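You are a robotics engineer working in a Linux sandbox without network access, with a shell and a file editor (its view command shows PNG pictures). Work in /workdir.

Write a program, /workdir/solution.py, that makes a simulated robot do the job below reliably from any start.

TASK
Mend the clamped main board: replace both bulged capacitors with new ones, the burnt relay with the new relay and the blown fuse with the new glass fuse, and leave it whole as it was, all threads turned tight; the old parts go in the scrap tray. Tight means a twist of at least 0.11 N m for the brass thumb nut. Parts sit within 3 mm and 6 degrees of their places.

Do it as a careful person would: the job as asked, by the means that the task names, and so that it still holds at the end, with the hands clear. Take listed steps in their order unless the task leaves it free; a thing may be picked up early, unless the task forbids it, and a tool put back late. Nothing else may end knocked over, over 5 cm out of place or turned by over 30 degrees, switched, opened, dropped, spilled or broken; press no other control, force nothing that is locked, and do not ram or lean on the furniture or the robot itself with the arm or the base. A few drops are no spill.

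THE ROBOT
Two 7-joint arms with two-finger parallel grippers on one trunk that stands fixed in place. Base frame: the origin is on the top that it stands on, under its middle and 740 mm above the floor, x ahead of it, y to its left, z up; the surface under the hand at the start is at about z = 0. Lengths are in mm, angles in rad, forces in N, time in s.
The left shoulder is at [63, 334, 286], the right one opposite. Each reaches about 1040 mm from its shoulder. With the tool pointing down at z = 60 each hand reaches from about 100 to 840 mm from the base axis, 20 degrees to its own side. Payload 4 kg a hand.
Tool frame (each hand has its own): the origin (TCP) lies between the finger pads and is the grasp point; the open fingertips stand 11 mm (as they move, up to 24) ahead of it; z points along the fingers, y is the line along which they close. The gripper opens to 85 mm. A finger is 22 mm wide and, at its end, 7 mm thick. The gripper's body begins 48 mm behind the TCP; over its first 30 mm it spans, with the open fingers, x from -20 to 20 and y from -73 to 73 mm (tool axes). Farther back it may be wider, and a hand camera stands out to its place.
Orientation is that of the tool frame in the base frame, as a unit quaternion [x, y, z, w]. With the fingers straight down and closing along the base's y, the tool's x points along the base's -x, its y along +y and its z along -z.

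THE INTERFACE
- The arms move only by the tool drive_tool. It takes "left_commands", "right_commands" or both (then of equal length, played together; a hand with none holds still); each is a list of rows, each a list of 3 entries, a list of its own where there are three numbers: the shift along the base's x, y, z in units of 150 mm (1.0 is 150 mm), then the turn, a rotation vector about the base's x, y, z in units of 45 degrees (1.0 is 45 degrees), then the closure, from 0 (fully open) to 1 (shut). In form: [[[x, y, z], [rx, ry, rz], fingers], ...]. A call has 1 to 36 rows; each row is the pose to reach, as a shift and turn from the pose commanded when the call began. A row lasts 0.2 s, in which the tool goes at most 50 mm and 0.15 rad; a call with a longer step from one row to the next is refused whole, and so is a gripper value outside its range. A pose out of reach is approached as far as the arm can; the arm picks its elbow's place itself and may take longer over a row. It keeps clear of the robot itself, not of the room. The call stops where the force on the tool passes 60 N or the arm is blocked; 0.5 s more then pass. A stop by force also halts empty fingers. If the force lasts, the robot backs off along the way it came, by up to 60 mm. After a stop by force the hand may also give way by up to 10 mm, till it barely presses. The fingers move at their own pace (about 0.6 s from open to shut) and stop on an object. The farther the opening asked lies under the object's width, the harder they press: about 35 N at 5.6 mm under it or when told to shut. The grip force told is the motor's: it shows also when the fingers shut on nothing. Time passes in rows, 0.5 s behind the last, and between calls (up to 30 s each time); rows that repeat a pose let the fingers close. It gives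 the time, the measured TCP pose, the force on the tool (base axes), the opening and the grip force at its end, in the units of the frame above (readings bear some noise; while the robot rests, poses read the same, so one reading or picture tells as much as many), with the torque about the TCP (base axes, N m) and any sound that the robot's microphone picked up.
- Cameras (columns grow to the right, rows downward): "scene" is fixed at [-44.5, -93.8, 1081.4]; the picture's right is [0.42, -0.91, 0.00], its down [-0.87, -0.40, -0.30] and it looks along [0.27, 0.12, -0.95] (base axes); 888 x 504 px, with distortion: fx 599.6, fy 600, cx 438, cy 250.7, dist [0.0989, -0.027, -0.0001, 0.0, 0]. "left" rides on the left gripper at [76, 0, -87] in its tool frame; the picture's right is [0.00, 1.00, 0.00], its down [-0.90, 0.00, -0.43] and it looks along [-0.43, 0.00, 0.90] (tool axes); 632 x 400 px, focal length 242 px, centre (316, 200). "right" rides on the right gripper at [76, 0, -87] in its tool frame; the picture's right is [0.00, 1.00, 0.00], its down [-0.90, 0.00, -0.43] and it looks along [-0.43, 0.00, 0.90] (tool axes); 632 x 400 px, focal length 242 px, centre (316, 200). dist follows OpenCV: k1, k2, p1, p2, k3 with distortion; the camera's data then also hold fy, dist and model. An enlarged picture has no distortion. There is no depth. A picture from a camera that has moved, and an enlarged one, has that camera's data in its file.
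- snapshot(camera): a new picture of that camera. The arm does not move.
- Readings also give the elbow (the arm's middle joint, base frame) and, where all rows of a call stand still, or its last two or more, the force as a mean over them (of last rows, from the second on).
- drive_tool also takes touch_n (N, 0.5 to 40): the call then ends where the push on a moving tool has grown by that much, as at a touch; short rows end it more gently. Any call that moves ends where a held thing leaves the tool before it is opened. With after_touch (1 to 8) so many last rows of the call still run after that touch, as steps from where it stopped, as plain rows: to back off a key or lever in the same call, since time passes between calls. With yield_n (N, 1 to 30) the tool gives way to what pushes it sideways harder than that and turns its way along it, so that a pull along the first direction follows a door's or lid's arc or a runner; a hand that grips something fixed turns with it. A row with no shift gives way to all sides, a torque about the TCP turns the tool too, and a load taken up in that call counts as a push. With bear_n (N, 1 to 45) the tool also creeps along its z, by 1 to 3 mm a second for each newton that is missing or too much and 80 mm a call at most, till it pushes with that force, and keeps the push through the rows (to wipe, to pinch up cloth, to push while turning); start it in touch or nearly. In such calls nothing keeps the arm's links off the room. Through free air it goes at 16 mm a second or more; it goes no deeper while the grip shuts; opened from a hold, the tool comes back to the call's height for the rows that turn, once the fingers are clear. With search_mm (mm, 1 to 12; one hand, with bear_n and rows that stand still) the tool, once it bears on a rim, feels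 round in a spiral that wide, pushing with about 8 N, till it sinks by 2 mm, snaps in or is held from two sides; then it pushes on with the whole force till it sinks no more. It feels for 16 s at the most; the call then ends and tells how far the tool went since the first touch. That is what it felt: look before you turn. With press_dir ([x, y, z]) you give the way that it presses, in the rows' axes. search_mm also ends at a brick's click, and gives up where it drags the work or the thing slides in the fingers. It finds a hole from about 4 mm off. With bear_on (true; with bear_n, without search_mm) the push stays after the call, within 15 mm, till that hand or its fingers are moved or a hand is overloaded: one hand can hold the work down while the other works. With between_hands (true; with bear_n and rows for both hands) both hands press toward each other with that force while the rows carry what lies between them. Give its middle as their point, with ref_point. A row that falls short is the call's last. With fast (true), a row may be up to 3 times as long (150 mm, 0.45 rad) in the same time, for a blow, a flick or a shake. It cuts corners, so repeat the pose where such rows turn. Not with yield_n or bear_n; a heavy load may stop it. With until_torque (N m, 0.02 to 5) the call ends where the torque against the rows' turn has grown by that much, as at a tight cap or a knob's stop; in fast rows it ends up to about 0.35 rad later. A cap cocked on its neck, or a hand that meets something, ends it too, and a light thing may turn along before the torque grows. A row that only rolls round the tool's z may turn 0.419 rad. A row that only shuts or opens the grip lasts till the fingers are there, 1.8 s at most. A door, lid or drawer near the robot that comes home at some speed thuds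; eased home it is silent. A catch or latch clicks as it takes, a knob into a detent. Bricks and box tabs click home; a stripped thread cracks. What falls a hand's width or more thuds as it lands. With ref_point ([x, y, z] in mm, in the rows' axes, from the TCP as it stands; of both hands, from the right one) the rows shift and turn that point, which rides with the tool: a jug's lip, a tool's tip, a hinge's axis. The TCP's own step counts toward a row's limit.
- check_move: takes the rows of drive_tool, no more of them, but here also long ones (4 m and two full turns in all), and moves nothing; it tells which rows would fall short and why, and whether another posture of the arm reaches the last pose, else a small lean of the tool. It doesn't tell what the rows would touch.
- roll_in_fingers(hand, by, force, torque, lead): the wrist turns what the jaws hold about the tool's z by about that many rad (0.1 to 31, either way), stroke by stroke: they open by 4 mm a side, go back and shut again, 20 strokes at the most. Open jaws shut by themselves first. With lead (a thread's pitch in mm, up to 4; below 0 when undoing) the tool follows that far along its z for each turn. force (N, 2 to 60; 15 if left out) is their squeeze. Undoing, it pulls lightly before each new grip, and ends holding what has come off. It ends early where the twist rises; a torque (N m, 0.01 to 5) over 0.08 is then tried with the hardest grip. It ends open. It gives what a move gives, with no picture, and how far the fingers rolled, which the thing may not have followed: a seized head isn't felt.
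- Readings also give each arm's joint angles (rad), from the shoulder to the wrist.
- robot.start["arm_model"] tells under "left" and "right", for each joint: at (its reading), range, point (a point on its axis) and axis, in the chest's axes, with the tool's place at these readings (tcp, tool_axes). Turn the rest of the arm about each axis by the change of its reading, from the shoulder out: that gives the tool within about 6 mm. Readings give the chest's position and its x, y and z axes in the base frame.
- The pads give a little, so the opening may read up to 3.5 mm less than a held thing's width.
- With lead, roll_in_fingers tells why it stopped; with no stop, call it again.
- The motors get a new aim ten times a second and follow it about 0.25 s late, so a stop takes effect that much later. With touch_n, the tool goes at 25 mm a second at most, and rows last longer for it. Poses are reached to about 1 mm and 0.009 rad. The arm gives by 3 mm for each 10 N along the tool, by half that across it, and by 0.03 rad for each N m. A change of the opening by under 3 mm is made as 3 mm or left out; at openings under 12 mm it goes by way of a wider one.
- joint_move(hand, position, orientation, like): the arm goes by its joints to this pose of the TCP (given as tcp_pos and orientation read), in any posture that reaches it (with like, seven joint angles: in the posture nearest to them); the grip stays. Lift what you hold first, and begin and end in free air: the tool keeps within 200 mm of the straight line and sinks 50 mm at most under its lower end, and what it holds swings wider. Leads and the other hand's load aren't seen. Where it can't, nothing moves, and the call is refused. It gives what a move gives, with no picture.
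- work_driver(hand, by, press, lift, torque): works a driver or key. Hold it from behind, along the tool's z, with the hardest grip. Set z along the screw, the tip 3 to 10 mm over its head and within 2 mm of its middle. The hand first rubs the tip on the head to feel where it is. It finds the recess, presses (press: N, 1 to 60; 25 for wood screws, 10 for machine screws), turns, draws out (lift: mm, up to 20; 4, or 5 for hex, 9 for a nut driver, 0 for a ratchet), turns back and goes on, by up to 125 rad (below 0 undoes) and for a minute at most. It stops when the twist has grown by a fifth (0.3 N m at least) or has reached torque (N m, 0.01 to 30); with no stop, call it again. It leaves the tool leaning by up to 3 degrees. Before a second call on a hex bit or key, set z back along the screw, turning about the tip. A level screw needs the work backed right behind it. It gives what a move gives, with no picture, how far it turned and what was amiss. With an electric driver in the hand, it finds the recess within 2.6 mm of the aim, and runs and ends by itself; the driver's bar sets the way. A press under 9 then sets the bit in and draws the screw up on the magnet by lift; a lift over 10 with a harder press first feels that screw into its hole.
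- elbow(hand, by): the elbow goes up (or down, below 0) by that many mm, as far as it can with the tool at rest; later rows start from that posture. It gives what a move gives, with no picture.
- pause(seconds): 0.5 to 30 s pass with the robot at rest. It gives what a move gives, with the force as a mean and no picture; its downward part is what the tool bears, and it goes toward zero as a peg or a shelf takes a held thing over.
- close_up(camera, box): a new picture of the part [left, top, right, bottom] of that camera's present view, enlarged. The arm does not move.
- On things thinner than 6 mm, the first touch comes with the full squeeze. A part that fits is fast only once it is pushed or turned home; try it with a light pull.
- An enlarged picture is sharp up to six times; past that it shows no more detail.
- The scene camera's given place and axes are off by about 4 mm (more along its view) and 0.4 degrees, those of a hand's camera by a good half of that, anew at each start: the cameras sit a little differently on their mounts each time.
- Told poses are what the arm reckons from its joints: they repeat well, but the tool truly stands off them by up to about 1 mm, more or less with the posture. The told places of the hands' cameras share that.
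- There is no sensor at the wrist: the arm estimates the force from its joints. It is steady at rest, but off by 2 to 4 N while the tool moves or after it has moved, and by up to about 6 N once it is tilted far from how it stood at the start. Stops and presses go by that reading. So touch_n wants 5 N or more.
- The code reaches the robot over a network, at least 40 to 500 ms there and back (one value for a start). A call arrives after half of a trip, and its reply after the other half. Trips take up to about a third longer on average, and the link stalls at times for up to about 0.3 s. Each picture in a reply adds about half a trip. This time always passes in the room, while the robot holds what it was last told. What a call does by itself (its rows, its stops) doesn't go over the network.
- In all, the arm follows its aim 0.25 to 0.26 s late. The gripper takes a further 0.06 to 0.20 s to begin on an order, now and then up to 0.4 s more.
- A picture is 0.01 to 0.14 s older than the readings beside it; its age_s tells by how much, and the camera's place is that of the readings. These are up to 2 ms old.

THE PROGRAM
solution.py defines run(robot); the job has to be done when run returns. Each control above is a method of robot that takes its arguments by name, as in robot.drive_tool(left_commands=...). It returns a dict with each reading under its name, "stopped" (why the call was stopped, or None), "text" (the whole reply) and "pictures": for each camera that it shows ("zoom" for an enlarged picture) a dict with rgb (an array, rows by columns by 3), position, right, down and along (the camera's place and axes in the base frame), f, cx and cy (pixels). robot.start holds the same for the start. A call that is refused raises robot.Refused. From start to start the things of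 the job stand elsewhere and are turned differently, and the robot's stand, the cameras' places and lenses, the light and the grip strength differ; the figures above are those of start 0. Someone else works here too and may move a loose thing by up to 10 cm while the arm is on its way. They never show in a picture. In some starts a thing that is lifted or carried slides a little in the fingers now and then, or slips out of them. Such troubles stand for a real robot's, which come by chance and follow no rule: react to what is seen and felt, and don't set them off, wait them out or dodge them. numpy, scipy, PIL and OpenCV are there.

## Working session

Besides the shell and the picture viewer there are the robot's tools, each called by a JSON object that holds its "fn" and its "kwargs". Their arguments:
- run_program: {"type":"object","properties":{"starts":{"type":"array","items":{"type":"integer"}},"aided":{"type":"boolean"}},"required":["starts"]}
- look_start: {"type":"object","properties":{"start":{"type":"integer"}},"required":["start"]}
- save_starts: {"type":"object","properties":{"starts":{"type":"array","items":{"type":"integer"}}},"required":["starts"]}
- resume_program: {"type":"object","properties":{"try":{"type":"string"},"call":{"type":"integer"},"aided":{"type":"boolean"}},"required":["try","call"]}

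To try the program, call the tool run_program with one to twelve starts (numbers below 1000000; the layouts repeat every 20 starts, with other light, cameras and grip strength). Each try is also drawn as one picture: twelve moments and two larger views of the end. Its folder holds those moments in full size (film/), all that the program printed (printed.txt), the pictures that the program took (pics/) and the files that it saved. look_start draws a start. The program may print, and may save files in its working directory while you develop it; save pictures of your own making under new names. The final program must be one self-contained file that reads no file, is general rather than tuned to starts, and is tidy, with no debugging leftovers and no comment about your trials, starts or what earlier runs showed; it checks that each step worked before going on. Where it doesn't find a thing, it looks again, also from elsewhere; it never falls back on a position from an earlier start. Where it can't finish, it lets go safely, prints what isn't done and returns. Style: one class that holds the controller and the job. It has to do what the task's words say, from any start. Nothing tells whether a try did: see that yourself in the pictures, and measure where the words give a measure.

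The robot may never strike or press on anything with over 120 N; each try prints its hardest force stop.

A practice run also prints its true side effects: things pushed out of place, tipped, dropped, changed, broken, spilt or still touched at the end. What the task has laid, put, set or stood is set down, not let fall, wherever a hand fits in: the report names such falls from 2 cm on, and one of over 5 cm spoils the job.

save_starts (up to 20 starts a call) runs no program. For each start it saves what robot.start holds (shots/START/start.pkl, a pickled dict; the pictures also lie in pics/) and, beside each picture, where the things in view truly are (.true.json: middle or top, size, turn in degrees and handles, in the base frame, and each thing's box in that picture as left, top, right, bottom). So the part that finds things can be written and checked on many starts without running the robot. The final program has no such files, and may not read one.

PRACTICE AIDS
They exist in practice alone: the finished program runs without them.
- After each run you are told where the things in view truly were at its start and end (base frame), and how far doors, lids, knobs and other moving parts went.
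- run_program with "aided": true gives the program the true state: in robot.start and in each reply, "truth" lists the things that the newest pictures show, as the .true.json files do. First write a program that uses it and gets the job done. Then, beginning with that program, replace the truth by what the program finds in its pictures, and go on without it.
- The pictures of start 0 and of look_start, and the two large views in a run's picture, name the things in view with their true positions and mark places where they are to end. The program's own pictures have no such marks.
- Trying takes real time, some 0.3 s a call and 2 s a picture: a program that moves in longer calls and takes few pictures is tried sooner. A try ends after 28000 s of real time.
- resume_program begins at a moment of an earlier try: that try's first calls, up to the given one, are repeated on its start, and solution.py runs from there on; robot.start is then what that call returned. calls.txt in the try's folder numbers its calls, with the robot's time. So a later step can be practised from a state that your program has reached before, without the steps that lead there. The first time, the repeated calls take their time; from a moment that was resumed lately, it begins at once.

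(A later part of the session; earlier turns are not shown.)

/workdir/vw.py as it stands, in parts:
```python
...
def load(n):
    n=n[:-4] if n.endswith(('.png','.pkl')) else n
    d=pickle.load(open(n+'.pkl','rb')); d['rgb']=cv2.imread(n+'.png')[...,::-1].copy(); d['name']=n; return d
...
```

```bash
cd /workdir && cat src/p2_vision.py src/p3_handling.py src/p4_job.py
```

```text
    # ---------------------------------------------------------------- pictures

    @staticmethod
    def told_camera(picture):
        axes = np.c_[picture["right"], picture["down"], picture["along"]]
        return pose(picture["position"], Rotation.from_matrix(axes).as_matrix())

    def view_of(self, camera, picture):
        told = self.told_camera(picture)
        return {"camera": camera, "rgb": picture["rgb"], "told": told, "dist": picture.get("dist"),
                "pose": told @ self.mount_error.get(camera, np.eye(4)),
                "focal": np.array([picture["f"], picture.get("fy", picture["f"])], float),
                "centre": np.array([picture["cx"], picture["cy"]], float)}

    def look(self, camera):
        return self.view_of(camera, self.call("snapshot", camera=camera)["pictures"][camera])

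    def enlarge(self, hand, points, margin=1.15):
        """An enlarged picture of some points from where the hand stands, or None if they are out of view."""
        whole = self.view_of(hand, self.robot.start["pictures"][hand])
        whole["pose"] = self.tool(hand) @ self.mount[hand] @ self.mount_error[hand]
        size = np.array(whole["rgb"].shape[1::-1], float)
        pixels = self.project(whole, points)
        middle = (pixels.min(axis=0) + pixels.max(axis=0)) / 2
        if (middle < 0).any() or (middle > size).any():
            return None
        half = size / 2 * np.clip((np.ptp(pixels, axis=0) / size).max() * margin, 1 / 6, 1)
        middle = np.clip(middle, half, size - half)
        box = [int(round(value)) for value in (*(middle - half), *(middle + half))]
        return self.view_of(hand, self.call("close_up", camera=hand, box=box)["pictures"]["zoom"])

    @staticmethod
    def project(view, points):
        local = (np.asarray(points, float) - view["pose"][:3, 3]) @ view["pose"][:3, :3]
        flat = local[..., :2] / np.maximum(local[..., 2:], 1e-3)
        if view["dist"] is not None:
            square = np.minimum((flat ** 2).sum(axis=-1, keepdims=True), 1.5)
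            flat = flat * (1 + view["dist"][0] * square + view["dist"][1] * square ** 2)
        return view["centre"] + view["focal"] * flat

    @staticmethod
    def on_level(view, pixels, height):
        """Where the rays through some pixels of a hand camera meet a level plane."""
        flat = (np.asarray(pixels, float) - view["centre"]) / view["focal"]
        rays = np.concatenate([flat, np.ones_like(flat[..., :1])], axis=-1) @ view["pose"][:3, :3].T
        return view["pose"][:3, 3] + rays * (height - view["pose"][2, 3]) / np.minimum(rays[..., 2:], -1e-3)

    def viewpoints(self, hand, target, distance, headings=range(0, 360, 45), leans=(0, 18, -18), skip=()):
        """Options from which the hand's camera has a clear sight of a point, ahead of the fingers."""
        sight = turn("y", -14)[:3, 2]
        eye = self.mount[hand][:3, 3]
        ways = list(product(headings, leans))
        tools = np.array([turn("z", heading) @ turn("y", -lean) @ DOWN for heading, lean in ways])
        tools[:, :3, 3] = target - tools[:, :3, :3] @ (eye + distance * sight)
        lines = carry(tools, eye + np.outer(np.arange(30, distance - 22, 12), sight))
        balls = np.concatenate([lines, np.full(lines.shape[:2] + (1,), 0.0)], axis=2)
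        room = self.gaps(balls, skip, self.body(OTHER[hand])).min(axis=1)
        return [(abs(lean) / 18 + max(0, 18 - gap) / 5, [tool])
                for (_, lean), tool, gap in zip(ways, tools, room) if gap > 3]

    # ---------------------------------------------------------------- grips

    @staticmethod
    def top_grips(name, frame, depth, headings=(90, -90)):
        """Grips from a standing part's top, with the fingertips so deep below it."""
        half_x, _, _, height = BODIES[kind_of(name)]
        above = height - depth + fingertip(2 * half_x)
        return [(0.0, frame @ shift(z=above) @ turn("z", heading) @ DOWN) for heading in headings]

    @staticmethod
    def lying_grips(name, frame, by_foot):
        """Grips across a part that lies on its side: by its foot with the camera toward the pins, or by its middle."""
        kind = kind_of(name)
        half_x, half_y, radius, height = BODIES[kind]
        toward_foot = -frame[:3, 2]
        if radius:
            across = unit(np.cross((0, 0, -1), toward_foot))
        else:
            across = frame[:3, 0] if abs(frame[2, 0]) < 0.7 else frame[:3, 1]
            across = across * np.sign(across @ np.cross((0, 0, -1), toward_foot))
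        depth = half_y if abs(frame[2, 0]) < 0.7 or radius else half_x
        along = FOOT_GRIP[kind] - 11 if by_foot else height / 2
        base = pose(carry(frame, (0, 0, along)), np.c_[toward_foot, across, np.cross(toward_foot, across)])
        pitches = (0, 20, -20, 40, -40) if not by_foot else (0, 15, 30) if radius else (0, 15)
        rolls, flips, grips = (0, 14, -14) if radius else (0,), (0,) if by_foot else (0, 180), []
        for pitch, roll, flip in product(pitches, rolls, flips):
            reach = depth - 2.2 - (half_x + 13) * abs(np.sin(np.radians(roll))) - 11 * abs(np.sin(np.radians(pitch)))
            tool = base @ turn("x", roll) @ shift(z=reach) @ turn("y", -pitch) @ turn("z", flip)
            if not (roll and abs(pitch) > 20):
                grips.append((abs(pitch) / 20 + abs(roll) / 7, tool @ shift(z=-fingertip(2 * half_x))))
        return grips

    @staticmethod
    def fuse_grips(frame):
        """Slanted grips, so that only a corner of each finger dips between the clips; the camera is on top."""
        centre, grips = middle_of("fuse", frame), []
        for side, pitch, roll in product((1, -1), (45, 38), (0, 7, -7, 14, -14)):
            along = side * frame[:3, 2]
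            across = unit(np.cross((0, 0, -1), along))
            base = pose(centre, np.c_[along, across, np.cross(along, across)]) @ turn("x", roll)
            slope = np.tan(np.radians(pitch))
            corner = shift(x=3.7 * (slope - 1 / slope), z=3.5)
            tool = base @ corner @ turn("y", pitch) @ shift(x=11, z=-fingertip(6))
            grips.append(((45 - pitch + abs(roll)) / 7, tool))
        return grips

    # ---------------------------------------------------------------- taking and putting

    def rest(self, hand):
        """Takes an arm up and outward, out of the other's way."""
        if np.abs(self.joints(hand)[1:6] - RESTING).max() < 0.1:
            return
        shape = np.vstack([self.hand_shape(self.opening(hand)), self.load_shape(hand)])
        others = self.body(OTHER[hand])
        for outward in (0.45, 0.25, 0.1, -0.05, -0.2):
            joints = np.array([[-outward, *RESTING, np.clip(self.joints(hand)[6], -2, 2)]])
            gap, tools = self.arm_gaps(hand, joints, shape, others)
            if min(gap[0], self.gaps(self.placed(shape, tools), others=others).min()) > 4:
                if self.travel(hand, joints[0]):
                    return
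        raise RuntimeError(f"the {hand} arm has no free way up")

    def work_with(self, hand):
        self.rest(OTHER[hand])

    @staticmethod
    def from_above(grips, height):
        return [(cost, [shift(z=height) @ tool, tool]) for cost, tool in grips]

    def can_take(self, hand, name, grips, width, skip=()):
        """Whether the hand can reach one of the grips, once the other hand is out of its way."""
        column = self.body(OTHER[hand])[:5]
        return any(self.postures(hand, self.from_above(grips, HOVER), width, [name, *skip], column, batches=3))

    def close_on(self, hand, name, frame, width):
        """Shuts the fingers and takes the part on, if they stop at its width."""
        self.set_fingers(hand, 0)
        if not width - 4.5 < self.opening(hand) < width + 2:
            raise RuntimeError(f"the {hand} hand closed to {self.opening(hand)} mm on the {name}")
        grip = inverse(self.tool(hand)) @ frame
        self.things.pop(name, None)
        self.held[hand], self.grip_width[hand] = (name, grip), self.opening(hand)

    def reach_for(self, hand, name, grips, width, skip=()):
        """Brings the open fingers round a part, looking again on the way; grips(frame) lists the ways to hold it."""
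        self.work_with(hand)
        self.set_fingers(hand, width)
        for _ in range(5):
            if name in self.astray:
                self.search(name)
                self.work_with(hand)
            options = self.from_above(grips(self.things[name]), HOVER)
            planned = self.approach(hand, options, skip=[name, *skip])[1]
            if not self.glance(hand, name):
                self.astray.add(name)
                continue
            tool = min((tool for _, tool in grips(self.things[name])), key=lambda tool: self.apart(tool, planned))
            if self.apart(tool, planned) < 10:
                self.glide(hand, shift(z=HOVER) @ tool)
                self.glide(hand, shift(z=24) @ tool)
                self.drive(hand, tool, pace=5, touch_n=12)
                if not self.now["stopped"]:
                    self.settle(hand, tool, within=0.5)
                    return tool
                self.glide(hand, shift(z=HOVER) @ tool)
        raise RuntimeError(f"the {hand} hand could not get round the {name}")

    def take(self, hand, name, grips, width, skip=(), lift=HOVER):
        """Picks a part up, or pulls it out, and measures how it sits in the fingers."""
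        margin = 9 if kind_of(name) == "fuse" else 12
        tool = self.reach_for(hand, name, grips, width + margin, skip)
        try:
            self.close_on(hand, name, self.things[name], width)
        except RuntimeError:
            self.set_fingers(hand, width + margin)
            self.glide(hand, shift(z=HOVER) @ tool)
            raise
        self.drive(hand, shift(z=14) @ tool, pace=3.5)
        self.glide(hand, shift(z=lift) @ tool)
        self.measure_hold(hand)

    def put(self, hand, places, skip=()):
        """Sets the held part down at the best of the places (cost, pose) and draws the hand back."""
        name, grip = self.held[hand]
        width = self.grip_width[hand] + 12
        options = self.from_above([(cost, frame @ inverse(grip)) for cost, frame in places], HOVER)
        planned = self.approach(hand, options, width, skip)[1]
        self.measure_hold(hand)
        slid = self.held[hand][1]
        tool = shift(z=self.lowest(name, planned @ grip) - self.lowest(name, planned @ slid)) @ planned
        self.glide(hand, shift(z=22) @ tool)
        self.drive(hand, tool, pace=4, touch_n=8)
        self.release(hand, width)

    def release(self, hand, width, rise=HOVER):
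        self.let_go(hand)
        self.set_fingers(hand, width)
        self.glide(hand, shift(z=rise) @ self.tool(hand))

    @staticmethod
    def lowest(name, frame):
        """The height of a part's lowest point."""
        kind = kind_of(name)
        half_x, half_y, radius, height = BODIES[kind]
        up = frame[2, :3]
        low = min(0, height * up[2]) - (half_x - radius) * abs(up[0]) - (half_y - radius) * abs(up[1])
        low -= radius * np.hypot(up[0], up[1])
        if kind in PINS:
            low = min(low, *(up @ (x, y, -PIN_LENGTH) for x, y in PINS[kind]))
        return frame[2, 3] + low

    def clear_places(self, name, resting, near, headings):
        """Places (cost, pose) on the open bench for a part that rests as in the given pose, the best first."""
        centre = middle_of(name, resting)
        level = shift(-centre[0], -centre[1], 0.6 - self.lowest(name, resting)) @ resting
        spots = carry(self.board, [(x, y, 0) for x in range(-160, 400, 30) for y in range(-570, 330, 30)])
        ways = list(product(spots[(spots[:, 0] > 130) & (spots[:, 0] < 600)], headings))
        frames = np.array([shift(*spot) @ turn("z", heading) @ level for spot, heading in ways])
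        balls = self.placed(self.part_shape(name), frames)
        columns = np.vstack([self.body(hand)[:2] for hand in OTHER])
        room = self.gaps(balls + [0, 0, 0, 20], ["bench", name], columns).min(axis=1)
        costs = np.array([norm(spot[:2] - near[:2]) / 150 + abs(heading) / 180 for spot, heading in ways])
        costs += np.maximum(0, 35 - room) / 20
        for other, frame in self.things.items():
            if other != name and frame[2, 3] < 30:
                costs += np.maximum(0, 110 - norm(balls[:, :, :2] - frame[:2, 3]).min(axis=1)) / 25
        return [(costs[i], frames[i]) for i in np.argsort(costs) if room[i] > 3]

    def put_aside(self, hand, resting):
        """Sets the held part on a clear spot of the bench, any way round, resting as in the given pose."""
        name = self.held[hand][0]
        self.put(hand, self.clear_places(name, resting, self.tool(hand)[:3, 3], (0, 45, -45, 90, -90, 180))[:200])

    def scrap(self, hand):
        """Lays the held part in the tray."""
        name, grip = self.held[hand]
        places = []
        for (crowding, spot), heading, slant in product(self.tray_spots(hand), range(0, 360, 45), (45, 25, 60, 0)):
            for roll in (0, 180):
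                tool = turn("z", heading) @ turn("y", slant) @ turn("z", roll) @ DOWN
                frame = tool @ grip
                centre = middle_of(name, frame)
                tips = carry(tool, [(x, 0, fingertip(self.grip_width[hand])) for x in (-11, 11)])
                floor = min(self.lowest(name, frame), tips[:, 2].min() - 1.5)
                frame = shift(spot[0] - centre[0], spot[1] - centre[1], spot[2] + 1 - floor) @ frame
                places.append((crowding + (middle_of(name, frame)[2] - spot[2]) / 8, frame))
        self.put(hand, places)
        del self.things[name]

    # ---------------------------------------------------------------- turning a part upright

    def fetch(self, name):
        """Gets a new part into the right hand, held by its top."""
        kind = kind_of(name)
        if self.held[RIGHT]:
            return
        if not self.held[LEFT]:
            if name in self.astray:
                self.search(name)
            if self.things[name][2, 2] > 0.9:
                return self.take(RIGHT, name, lambda frame: self.top_grips(name, frame, TOP_GRIP[kind]), 2 * BODIES[kind][0])
            width = 2 * BODIES[kind][0]
            if abs(self.things[name][2, 0]) > 0.7 and kind == "relay" or not self.can_take(
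                    LEFT, name, self.lying_grips(name, self.things[name], True), width + 12):
                self.move_into_the_open(name)
            self.take(LEFT, name, lambda frame: self.lying_grips(name, frame, True), width)
        self.hand_over(name)

    def take_lying(self, name):
        """Picks a lying part up by its middle with whichever hand can; returns that hand."""
        width = 2 * BODIES[kind_of(name)][0]
        for hand in (RIGHT, LEFT):
            if self.can_take(hand, name, self.lying_grips(name, self.things[name], False), width + 12):
                self.take(hand, name, lambda frame: self.lying_grips(name, frame, False), width)
                return hand
        raise RuntimeError(f"no hand can get at the {name}")

    def move_into_the_open(self, name):
        """Lays a part where the left hand can take it by its foot."""
        resting = self.things[name]
        hand = self.take_lying(name)
        axis = resting[:3, 2]
        flat = pose(axes=Rotation.align_vectors([unit(axis * [1, 1, 0])], [axis])[0].as_matrix()) @ resting
        width, places = 2 * BODIES[kind_of(name)][0] + 12, []
        for cost, frame in self.clear_places(name, flat, self.tool(hand)[:3, 3], (0, 60, -60, 120, -120, 180)):
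            if len(places) < 15 and self.can_take(LEFT, name, self.lying_grips(name, frame, True)[:1], width):
                places.append((cost, frame))
        self.put(hand, places)

    def hand_over(self, name):
        """The left hand holds a part out by its foot, and the right hand takes it by its top."""
        kind = kind_of(name)
        width = 2 * BODIES[kind][0]
        self.set_fingers(RIGHT, width + 12)
        self.meet(name)
        self.measure_hold(LEFT)
        for _ in range(2):
            frame = self.sight_in_hand(RIGHT, LEFT)
            tool = min((tool for _, tool in self.top_grips(name, frame, TOP_GRIP[kind])),
                       key=lambda tool: self.apart(tool, self.tool(RIGHT)))
            self.glide(RIGHT, tool @ shift(z=-TOP_GRIP[kind] - 12))
        self.drive(RIGHT, tool, pace=4, touch_n=12)
        self.settle(RIGHT, tool, within=0.5)
        self.close_on(RIGHT, name, frame, width)
        self.held[LEFT] = None
        self.set_fingers(LEFT, width + 14)
        self.glide(LEFT, self.tool(LEFT) @ shift(z=-HOVER))
        self.measure_hold(RIGHT)

    def meet(self, name):
        """Brings both hands to a place where the right one can take the left one's part; low down if possible."""
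        kind, grip = kind_of(name), self.held[LEFT][1]
        width = 2 * BODIES[kind][0] + 12
        slant = np.degrees(np.arccos(grip[2, 2]))
        here, meetings = self.tool(LEFT)[:3, 3], []
        spots = [(cost, *frame[:2, 3], z) for cost, frame in self.clear_places(name, np.eye(4), here, [0])[:60]
                 for z in (75, 110, 150, 200)]
        spots += [(3.0, *carry(self.board, (x, y, z))) for x, y, z in product((0, 60), (-200, -100, 0), (170, 230))]
        for _ in range(700):
            cost, x, y, z = spots[self.random.integers(len(spots))]
            lean = self.random.uniform(-20, 20) - (180 - slant) / 2
            tool = turn("z", self.random.uniform(0, 360)) @ turn("x", self.random.normal(0, 12)) @ turn("y", lean) @ DOWN
            tool = shift(*((x, y, z) - middle_of(name, tool @ grip))) @ tool
            meetings.append((cost + z / 40, tool))

        def takings(tool):
            return [(0.0, [top @ shift(z=-HOVER), top]) for _, top in self.top_grips(name, tool @ grip, TOP_GRIP[kind])]

        def in_reach(tool):
            tracks = np.array([poses for _, poses in takings(tool)])
            span = norm(carry(tracks, [(0, 0, -309)])[:, :, 0] - self.arms[RIGHT]["points"][1])
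            return 260 < span.min() and span.max() < 715

        options = [(cost, [tool, tool @ shift(z=-HOVER)]) for cost, tool in meetings if in_reach(tool)]
        tried = set()
        for index, giving, _ in self.postures(LEFT, options, width, slack=10, batches=20):
            if index in tried:
                continue
            tried.add(index)
            giver = self.body(LEFT, giving)
            giver = giver[giver[:, 3] > 12]
            for _, taking, _ in self.postures(RIGHT, takings(options[index][1][0]), width, others=giver, slack=3):
                if self.travel(LEFT, giving) and self.travel(RIGHT, taking):
                    return
                break
        raise RuntimeError(f"the hands find no place to pass the {name}")

    # ---------------------------------------------------------------- nuts and cover

    def furnish(self, board):
        """Lays the fixtures and the board's own parts out round the board's frame."""
        self.board = board
        for name, boxes in FIXTURES.items():
            self.solids[name] = [solid(board, *box[:4], -20, box[4]) for box in boxes]
        self.solids["lamp"] = [solid(board, *LAMP)]
        self.solids["studs"] = [solid(board @ shift(y=y), -5, 5, -5, 5, 0, STUD_TOP, 5) for y in STUDS]
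        self.seats = {"cover": board @ shift(z=COVER_TOP - BODIES["cover"][3]),
                      "relay": board @ shift(0, RELAY_SOCKET, BOARD_TOP),
                      "fuse": board @ shift(*FUSE_SEAT) @ turn("x", 90) @ shift(z=-BODIES["fuse"][3] / 2)}
        for side, y in zip(("left", "right"), STUDS):
            self.seats[side + " nut"] = board @ shift(0, y, COVER_TOP)
        for side, y in zip(("left", "middle", "right"), CAPACITOR_SOCKETS):
            self.seats[side + " capacitor"] = board @ shift(0, y, BOARD_TOP)
        self.things.update(self.seats)

    def over_stud(self, name, tool, sense, rise):
        """Brings the right hand over a nut's grip, in a posture that allows long strokes; returns the stroke."""
        for stroke in (5.2, 4.2, 3.0, 1.8):
            options = []
            for heading in range(0, 360, 40):
                first = tool @ turn("z", heading)
                turns = [first @ turn("z", -sense * np.degrees(stroke) * share) for share in (0.25, 0.5, 0.75, 1)]
                options.append((0.0, [shift(z=rise) @ first, first, *turns]))
            if any(self.postures(RIGHT, options, 30, [name, "studs", "cover"])):
                return self.approach(RIGHT, options, 30, [name, "studs", "cover"])[1], stroke
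        raise RuntimeError(f"the right hand has no room to turn the {name}")

    def spin(self, angle, rise=0.0, **options):
        self.play(RIGHT, np.array([0, 0, rise]), np.array([0, 0, angle]), int(np.ceil(abs(angle) / 0.23)), **options)

    def unscrew(self, name):
        self.work_with(RIGHT)
        self.set_fingers(RIGHT, 30)
        tool = self.top_grips(name, self.things[name], 12.0, [0])[0][1]
        tool, stroke = self.over_stud(name, tool, 1, HOVER)
        self.glide(RIGHT, shift(z=22) @ tool)
        self.drive(RIGHT, tool, pace=5, touch_n=12)
        self.settle(RIGHT, tool)
        rise, turned = THREAD_PITCH * stroke / (2 * np.pi), 0.0
        while turned < 75:
            self.close_on(RIGHT, name, self.things[name], 2 * BODIES["nut"][0])
            self.spin(stroke, rise)
            turned += stroke
            if turned > 25 and self.comes_away():
                return self.glide(RIGHT, shift(z=40) @ self.aim[RIGHT])
            self.let_go(RIGHT)
            self.set_fingers(RIGHT, 28)
            self.spin(-stroke)
        raise RuntimeError(f"the {name} does not come off")

    def comes_away(self):
        """Pulls lightly at what the right hand holds, and goes back if that stays fast."""
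        aim, height = self.aim[RIGHT], self.tool(RIGHT)[2, 3]
        self.drive(RIGHT, shift(z=4.5) @ aim, pace=3, dwell=1)
        if self.tool(RIGHT)[2, 3] - height > 3:
            return True
        self.drive(RIGHT, aim)
        return False

    def take_nut_off(self, name):
        self.unscrew(name)
        self.put_aside(RIGHT, self.seats[name])

    def cover_grips(self, frame):
        return self.top_grips("cover", frame, 20.0)

    def take_cover_off(self):
        self.take(RIGHT, "cover", self.cover_grips, 2 * BODIES["cover"][0], lift=72)
        self.put_aside(RIGHT, self.seats["cover"])
```

```bash
cd /workdir; cat dev.py d1.py vw.py mont.py build.py; nproc; free -g
```

```text
import json, pickle, time, base64, zlib, traceback
class Dev(Mender):
    tag='x'
    def __init__(s,robot):
        s.calls=0; s.npic=0; s.t0=time.time(); s.logf=open('log.txt','w'); super().__init__(robot)
    def log(s,*a):
        with np.printoptions(precision=2,suppress=True,linewidth=200):
            print(f"[{s.calls} t={s.now['t']:.0f} r={time.time()-s.t0:.0f}]",*a,file=s.logf,flush=True)
    def call(s,control,**k):
        s.calls+=1; r=super().call(control,**k)
        ex=[l for l in r['text'].split('\n') if l and not l.startswith(('t:','left','right','chest'))]
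        if control not in('snapshot','close_up'):
            h=k.get('hand') or ('left' if 'left_commands' in k else 'right')
            n=len(k.get(h+'_commands',[]))
            s.log('  ',control[:5],h[0],n,np.array(r[h+'_tcp_pos']),'F',np.array(r[h+'_wrist_force']),'Tz',r[h+'_wrist_torque'][2],'op',r[h+'_opening'],'q',np.array(r[h+'_joint angles']),('STOP '+r['stopped']) if r['stopped'] else '',*ex)
        return r
    def keep(s,view,tag=None):
        if view is None: return None
        s.npic+=1; n=f'v{s.npic:03d}_{tag or s.tag}'.replace(' ','_')
        cv2.imwrite(n+'.png',view['rgb'][...,::-1])
        d={k:v for k,v in view.items() if k in('camera','told','dist','pose','focal','centre')}
        d.update(tool={h:s.tool(h) for h in OTHER},opening={h:s.opening(h) for h in OTHER},joints={h:s.joints(h) for h in OTHER},held=dict(s.held),things=dict(s.things),board=s.board)
        pickle.dump(d,open(n+'.pkl','wb')); s.log('pic',n); return view
    def look(s,c): return s.keep(super().look(c))
    def enlarge(s,*a,**k): return s.keep(super().enlarge(*a,**k))
    def truth(s,name): return [t for t in s.now.get('truth',[]) if t['name']==name]
def leaflet_solid(c,yaw):
    F=shift(c[0],c[1])@turn('z',yaw+90)@shift(x=-96.5)
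    return [solid(F@turn('y',27),0,8,-210,210,0,298),solid(F,60,193,-210,210,0,110)]
def box(frame,hx,hy,z0,z1): return carry(frame,list(product((-hx,hx),(-hy,hy),(z0,z1))))
class D1(Dev):
    def glance(s,h,n): s.tag='glance '+n; s.enlarge(h,box(s.things[n],*BODIES[kind_of(n)][:2],0,BODIES[kind_of(n)][3]),1.5); return True
    def measure_hold(s,h):
        n,g=s.held[h]; s.tag='hold '+n; s.enlarge(h,box(s.tool(h)@g,*BODIES[kind_of(n)][:2],0,BODIES[kind_of(n)][3]),1.3)
    def go(s):
        c=s.truth('shield cover')[0]['centre'][:2]; L=s.truth('main board leaflet'); 
        lay=min([v for v in LAYOUTS.values() if v['c']==c],key=lambda v:norm(np.array(v['leaf'][0])-L[0]['centre'][:2]))
        s.furnish(shift(*c)); B=s.board; s.solids['leaflet']=leaflet_solid(*lay['leaf']); s.solids['tray']=[solid(B@shift(130,250),-75,75,-60,60,0,28)]; s.solids['foam']=[solid(B,-69,148,-289,-236,0,36)]
        s.solids['parts']=[solid(shift(*p[1][:2]),-25,25,-25,25,0,24,25) for p in lay['parts']]
        def tr(f):
            try: f()
            except RuntimeError as e: s.log('FAIL',e); print('FAIL',s.tag,e)
        def calib(h):
            s.work_with(h); s.tag='cal '+h
            for hs in ((0,20,-20),(90,70,110),(-90,-70,-110)):
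                s.approach(h,s.viewpoints(h,carry(B,(0,0,COVER_TOP)),200,hs,(0,10,-10))); s.enlarge(h,box(B,26,102,83,97),1.05)
        tr(lambda:calib(LEFT)); tr(lambda:calib(RIGHT))
        s.tag='survey'
        for t in ((-60,-120),(100,-250),(150,100)):
            def f():
                s.approach(RIGHT,s.viewpoints(RIGHT,carry(B,(*t,0)),420,(0,45,-45))); s.look(RIGHT)
                if t==(100,-250): s.tag='foam'; s.enlarge(RIGHT,box(B@shift(40,-262),110,30,0,30)); s.tag='survey'
            tr(f)
        s.tag='scene'; s.look('scene')
        for k,p,y in lay['parts']:
            def f():
                s.tag='part '+k; s.approach(RIGHT,s.viewpoints(RIGHT,np.array(p,float),240,skip=['parts'])); s.enlarge(RIGHT,box(shift(*p),35,35,0,0))
            tr(f)
        if FULL:
            del s.solids['parts']
            for i,(k,p,y) in enumerate(lay['parts']): s.things[f'{i} new {k}']=shift(*p)@turn('z',y)@turn('y',-90)@shift(z=-18)
            s.tag='nut'; tr(lambda:s.take_nut_off('left nut')); tr(lambda:s.take_nut_off('right nut')); tr(s.take_cover_off)
            def f():
                s.tag='open'; s.approach(RIGHT,s.viewpoints(RIGHT,carry(B,(0,0,60)),200,(0,20,-20))); s.enlarge(RIGHT,box(B@shift(-20,0),40,75,35,75))
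            tr(f)
def run(robot):
    s=D1(robot)
    try: s.go()
    except Exception: traceback.print_exc()
    print('calls',s.calls,'t',s.now['t'],'real',round(time.time()-s.t0))
import pickle,cv2,numpy as np,glob
from job import *
def load(n):
    n=n[:-4] if n.endswith(('.png','.pkl')) else n
    d=pickle.load(open(n+'.pkl','rb')); d['rgb']=cv2.imread(n+'.png')[...,::-1].copy(); d['name']=n; return d
def plane(v,F,u0,u1,w0,w1,res,step=10,gain=1):
    U,W=np.meshgrid(np.arange(u0,u1,res),np.arange(w0,w1,res)); uv=Mender.project(v,carry(F,np.stack([U,W,0*U],-1))).astype(np.float32)
    im=cv2.remap(v['rgb'],uv[...,0],uv[...,1],1); im=np.clip(im.astype(float)*gain,0,255).astype(np.uint8); o=im.copy()
    for k in range(-(-u0//step)*step,u1,step): c=int((k-u0)/res); cv2.line(o,(c,0),(c,9999),(0,255,255),1); cv2.putText(im,str(k),(c,10),0,.33,(255,255,0))
    for k in range(-(-w0//step)*step,w1,step): c=int((k-w0)/res); cv2.line(o,(0,c),(9999,c),(0,255,255),1); cv2.putText(im,str(k),(0,c),0,.33,(255,255,0))
    return cv2.addWeighted(im,.8,o,.2,0)
def grid(ims,cols,out='v/a.png'):
    h=max(i.shape[0] for i in ims); w=max(i.shape[1] for i in ims); o=np.zeros((-(-len(ims)//cols)*h,cols*w,3),np.uint8)
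    for k,i in enumerate(ims): o[k//cols*h:k//cols*h+i.shape[0],k%cols*w:k%cols*w+i.shape[1]]=i
    cv2.imwrite(out,o[...,::-1])
import sys
from PIL import Image, ImageDraw
def mont(files,out,cols=2,w=None):
    ims=[Image.open(f).convert('RGB') for f in files]
    if w: ims=[i.resize((w,int(i.height*w/i.width)),Image.LANCZOS) for i in ims]
    W=max(i.width for i in ims);H=max(i.height for i in ims)
    m=Image.new('RGB',(W*cols,H*((len(ims)+cols-1)//cols)))
    for k,(i,f) in enumerate(zip(ims,files)):
        ImageDraw.Draw(i).text((3,3),'/'.join(f.split('/')[-2:]),fill=(255,255,0))
        m.paste(i,((k%cols)*W,(k//cols)*H))
    m.save(out)
if __name__=='__main__':
    a=sys.argv[1:]
    mont(a[3:],a[0],int(a[1]),int(a[2]) or None)
import sys,glob
t=''.join(open(f).read() for f in sorted(glob.glob('src/p*.py')))
open('job.py','w').write(t)
for f in sys.argv[1:]: t+='\n'+open(f).read()
open('solution.py','w').write(t)
2
               total        used        free      shared  buff/cache   available
Mem:               3           0           3           0           0           3
Swap:              0           0           0
```

```bash
cd /workdir && ls runs runs/011_start102 shots shots/0 && cat layouts.py | head -c 3000 && python3 -c "
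import json;d=json.load(open([f for f in __import__('glob').glob('shots/0/pics/*scene*.true.json')][0]));print(json.dumps(d)[:3500])"
```

```text
runs:
002_start0
004_start0
005_start0
006_start0
007_start0
008_start0
009_start0
010_start0
010_start20
010_start40
011_start102
011_start106
011_start107
011_start109
011_start113
011_start116
012_start2

runs/011_start102:
calls.txt
film
film.png
log.txt
pics
printed.txt
solution.py
v001_cal_right.pkl
v001_cal_right.png
v002_cal_right.pkl
v002_cal_right.png
v003_cal_right.pkl
v003_cal_right.png
v004_survey.pkl
v004_survey.png
v005_scene.pkl
v005_scene.png
v006_part_capacitor.pkl
v006_part_capacitor.png
v007_part_capacitor.pkl
v007_part_capacitor.png
v008_part_relay.pkl
v008_part_relay.png
v009_hold_left_nut.pkl
v009_hold_left_nut.png
v010_hold_right_nut.pkl
v010_hold_right_nut.png
v011_glance_cover.pkl
v011_glance_cover.png
v012_hold_cover.pkl
v012_hold_cover.png
v013_hold_cover.pkl
v013_hold_cover.png
v014_open.pkl
v014_open.png

shots:
0
1
10
1000
1001
11
12
13
14
15
16
17
18
19
2
20
21
22
23
24
25
26
27
28
29
3
32
35
38
4
40
41
42
5
50012
50015
6
7
8
9

shots/0:
pics
start.pkl
LAYOUTS={0: {'c': [240.0, 30.0], 'leaf': ([516.0, -33.0], -98.0), 'parts': [('capacitor', [309.0, -311.0, 11.0], 36.0), ('capacitor', [134.0, -269.0, 11.0], 42.0), ('relay', [196.0, -131.0, 7.0], 106.0)]}, 1: {'c': [290.0, 130.0], 'leaf': ([620.0, 28.0], -88.0), 'parts': [('capacitor', [469.0, -77.0, 11.0], 155.0), ('capacitor', [158.0, -30.0, 11.0], 28.0), ('relay', [377.0, -66.0, 7.0], -126.0)]}, 2: {'c': [190.0, 80.0], 'leaf': ([497.0, 15.0], -82.0), 'parts': [('capacitor', [318.0, -220.0, 11.0], -88.0), ('capacitor', [88.0, -160.0, 11.0], 125.0), ('relay', [100.0, -61.0, 7.0], -79.0)]}, 3: {'c': [240.0, 80.0], 'leaf': ([537.0, -10.0], -91.0),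 'parts': [('capacitor', [126.0, -8.0, 11.0], -33.0), ('capacitor', [108.0, -70.0, 11.0], -129.0), ('relay', [292.0, -261.0, 7.0], -105.0)]}, 4: {'c': [240.0, 30.0], 'leaf': ([526.0, -18.0], -95.0), 'parts': [('capacitor', [153.0, -261.0, 11.0], -93.0), ('capacitor', [206.0, -302.0, 11.0], -117.0), ('relay', [446.0, -269.0, 7.0], -130.0)]}, 5: {'c': [290.0, 30.0], 'leaf': ([571.0, -23.0], -89.0), 'parts': [('capacitor', [363.0, -184.0, 11.0], -17.0), ('capacitor', [470.0, -280.0, 11.0], -177.0), ('relay', [157.0, 39.0, 7.0], 165.0)]}, 6: {'c': [290.0, 80.0], 'leaf': ([621.0, 4.0], -90.0), 'parts': [('capacitor', [486.0, -91.0, 11.0], -89.0), ('capacitor', [292.0, -101.0, 11.0], 111.0), ('relay', [345.0, -103.0, 7.0], -6.0)]}, 7: {'c': [290.0, 180.0], 'leaf': ([584.0, 40.0], -84.0), 'parts': [('capacitor', [164.0, -2.0, 11.0], 85.0), ('capacitor', [196.0, -154.0, 11.0], -27.0), ('relay', [202.0, 115.0, 7.0], 118.0)]}, 8: {'c': [240.0, 30.0], 'leaf': ([571.0, 22.0], -91.0), 'parts': [('capacitor', [323.0, -180.0, 11.0], -144.0), ('capacitor', [155.0, -75.0, 11.0], 76.0), ('relay', [416.0, -70.0, 7.0], -116.0)]}, 9: {'c': [190.0, 30.0], 'leaf': ([519.0, -30.0], -90.0), 'parts': [('capacitor', [124.0, -136.0, 11.0], -28.0), ('capacitor', [386.0, -262.0, 11.0], 127.0), ('relay', [83.0, 21.0, 7.0], -80.0)]}, 10: {'c': [240.0, 30.0], 'leaf': ([558.0, -33.0], -93.0), 'parts': [('capacitor', [312.0, -290.0, 11.0], -105.0), ('capacitor', [124.0, -99.0, 11.0], 81.0), ('relay', [409.0, -68.0, 7.0], 176.0)]}, 11: {'c': [240.0, 80.0], 'leaf': ([498.0, -1.0], -88.0), 'parts': [('capacitor', [136.0, -248.0, 11.0], -88.0), ('capacitor', [190.0, -233.0, 11.0], 123.0), ('relay', [103.0, 14.0, 7.0], 128.0)]}, 12: {'c': [190.0, 80.0], 'leaf': ([468.0, 25.0], -78.0), 'parts': [('capacitor', [107.0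, -146.0, 11.0], -156.0), ('relay', [98.0, -234.0, 7.0], 35.0), ('capacitor', [65, -68, 11], 0)]}, 13: {'c': [240.0, 30.0], 'leaf': ([572.0, 84.0], -91.0), 'parts': [('capacitor', [445.0, -247.0, 11.0], 5.0), ('capacitor', [292.0, -190.0, 11.0], 88.0), ('relay', [195.0, -126.0, 7.0], -63.0)]}, 14: {'c': [290.0, 30.0], 'leaf': ([619.0, -44.0], -89.0), 'parts': [('capacitor', [469.0, -59.0, 11.0], -22.0), ('capacitor', [182.0, -246.0, 11.0], -144.0), ('relay', [327.0, -172.0, 7.0], -65.0)]}, 15: {'c': [190.0, 130.0], 'leaf': ([482.0, 49{"time_s": 0.0, "things": [{"name": "shield cover", "centre": [240.0, 30.0, 60.0], "size": [204.0, 52.0, 47.0], "yaw": -90.0, "tilt": 0, "foot_top_z": [36.0, 83.0], "box": [388, 211, 506, 290]}, {"name": "filter capacitor", "centre": [309.0, -311.0, 11.0], "size": [22.0, 22.0, 46.0], "yaw": 36.0, "tilt": 90, "foot_top_z": [0.0, 22.0], "box": [625, 289, 644, 316]}, {"name": "filter capacitor", "centre": [134.0, -269.0, 11.0], "size": [22.0, 22.0, 46.0], "yaw": 42.0, "tilt": 90, "foot_top_z": [0.0, 22.0], "box": [567, 367, 588, 397]}, {"name": "relay", "centre": [196.0, -131.0, 7.0], "size": [14.0, 28.0, 32.0], "yaw": 106.0, "tilt": 90, "foot_top_z": [0.0, 14.0], "box": [507, 308, 526, 325]}, {"name": "glass fuse", "centre": [194.0, -230.0, 31.0], "size": [32.0, 6.0, 6.0], "yaw": -90.0, "tilt": 11, "foot_top_z": [27.0, 35.0], "box": [561, 333, 580, 343]}, {"name": "brass thumb nut", "centre": [240.0, 119.0, 90.0], "size": [19.0, 18.0, 14.0], "yaw": -90.0, "tilt": 0, "foot_top_z": [83.0, 97.0], "box": [394, 218, 406, 230]}, {"name": "brass thumb nut", "centre": [240.0, -59.0, 90.0], "size": [19.0, 18.0, 14.0], "yaw": -90.0, "tilt": 0, "foot_top_z": [83.0, 97.0], "box": [488, 259, 500, 272]}, {"name": "blown fuse", "centre": [191.0, 30.0, 46.0],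 "size": [32.0, 6.0, 6.0], "yaw": -90.0, "tilt": 0, "foot_top_z": [43.0, 49.0], "box": [426, 271, 444, 282]}, {"name": "scrap", "top": [370.0, 280.0, 4.0], "size": [114.0, 144.0], "yaw": -90.0}, {"name": "main board leaflet", "centre": [516.0, -33.0, 133.0], "size": [420.0, 193.0, 265.0], "yaw": -98.0, "tilt": 0, "foot_top_z": [0.0, 265.0], "box": [418, -8, 704, 244]}, {"name": "lock ring", "centre": [430.0, 465.0, 6.0], "size": [40.0, 40.0, 11.0], "yaw": -90.0, "tilt": 0, "foot_top_z": [0.0, 11.0], "box": [280, 79, 301, 100]}, {"name": "television leaflet", "centre": [578.0, 630.0, 133.0], "size": [420.0, 193.0, 265.0], "yaw": -90.0, "tilt": 0, "foot_top_z": [0.0, 265.0], "box": [191, -7, 366, 78]}, {"name": "magnet sleeve", "centre": [430.0, 540.0, 15.0], "size": [38.0, 38.0, 30.0], "yaw": -90.0, "tilt": 0, "foot_top_z": [0.0, 30.0], "box": [247, 62, 268, 85]}, {"name": "scrap tray", "centre": [370.0, 280.0, 14.0], "size": [120.0, 150.0, 28.0], "yaw": -90.0, "tilt": 0, "foot_top_z": [0.0, 28.0], "box": [312, 103, 402, 193]}, {"name": "six-pole ring", "centre": [285.0, 470.0, 21.0], "size": [42.0, 60.0, 3.0], "yaw": -90.0, "tilt": 0, "foot_top_z": [20.0, 23.0], "box": [238, 130, 261, 158]}, {"name": "button board", "centre": [361.0, 580.0, 28.0], "size": [60.0, 9.0, 40.0], "yaw": -90.0, "tilt": 1, "foot_top_z": [8.0, 48.0]}]}
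```

View /workdir/start0/pics/000_scene.png

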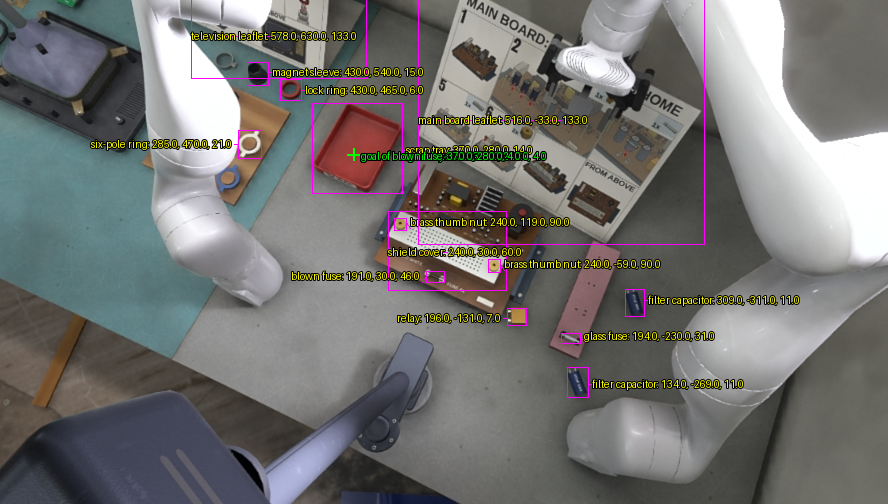

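```bash
cd /workdir && python3 mont.py v/a.png 3 632 runs/011_start106/v00[1-9]*.png runs/011_start106/v01[0-9]*.png; ls runs/011_start106/*.png | tr '\n' ' '; python3 -c "
from PIL import Image
import glob
for f in sorted(glob.glob('runs/011_start106/v*.png')): print(f, Image.open(f).size)"
```

```text
runs/011_start106/film.png runs/011_start106/v001_cal_left.png runs/011_start106/v002_cal_left.png runs/011_start106/v003_cal_left.png runs/011_start106/v004_cal_right.png runs/011_start106/v005_cal_right.png runs/011_start106/v006_cal_right.png runs/011_start106/v007_survey.png runs/011_start106/v008_survey.png runs/011_start106/v009_scene.png runs/011_start106/v010_part_capacitor.png runs/011_start106/v011_part_capacitor.png runs/011_start106/v012_part_relay.png runs/011_start106/v013_hold_left_nut.png runs/011_start106/v014_hold_right_nut.png runs/011_start106/v015_glance_cover.png runs/011_start106/v016_hold_cover.png runs/011_start106/v017_open.png runs/011_start106/v001_cal_left.png (632, 400)
runs/011_start106/v002_cal_left.png (632, 400)
runs/011_start106/v003_cal_left.png (632, 400)
runs/011_start106/v004_cal_right.png (632, 400)
runs/011_start106/v005_cal_right.png (632, 400)
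runs/011_start106/v006_cal_right.png (632, 400)
runs/011_start106/v007_survey.png (632, 400)
runs/011_start106/v008_survey.png (632, 400)
runs/011_start106/v009_scene.png (888, 504)
runs/011_start106/v010_part_capacitor.png (632, 400)
runs/011_start106/v011_part_capacitor.png (632, 400)
runs/011_start106/v012_part_relay.png (632, 400)
runs/011_start106/v013_hold_left_nut.png (632, 400)
runs/011_start106/v014_hold_right_nut.png (632, 400)
runs/011_start106/v015_glance_cover.png (632, 400)
runs/011_start106/v016_hold_cover.png (632, 400)
runs/011_start106/v017_open.png (632, 400)
```

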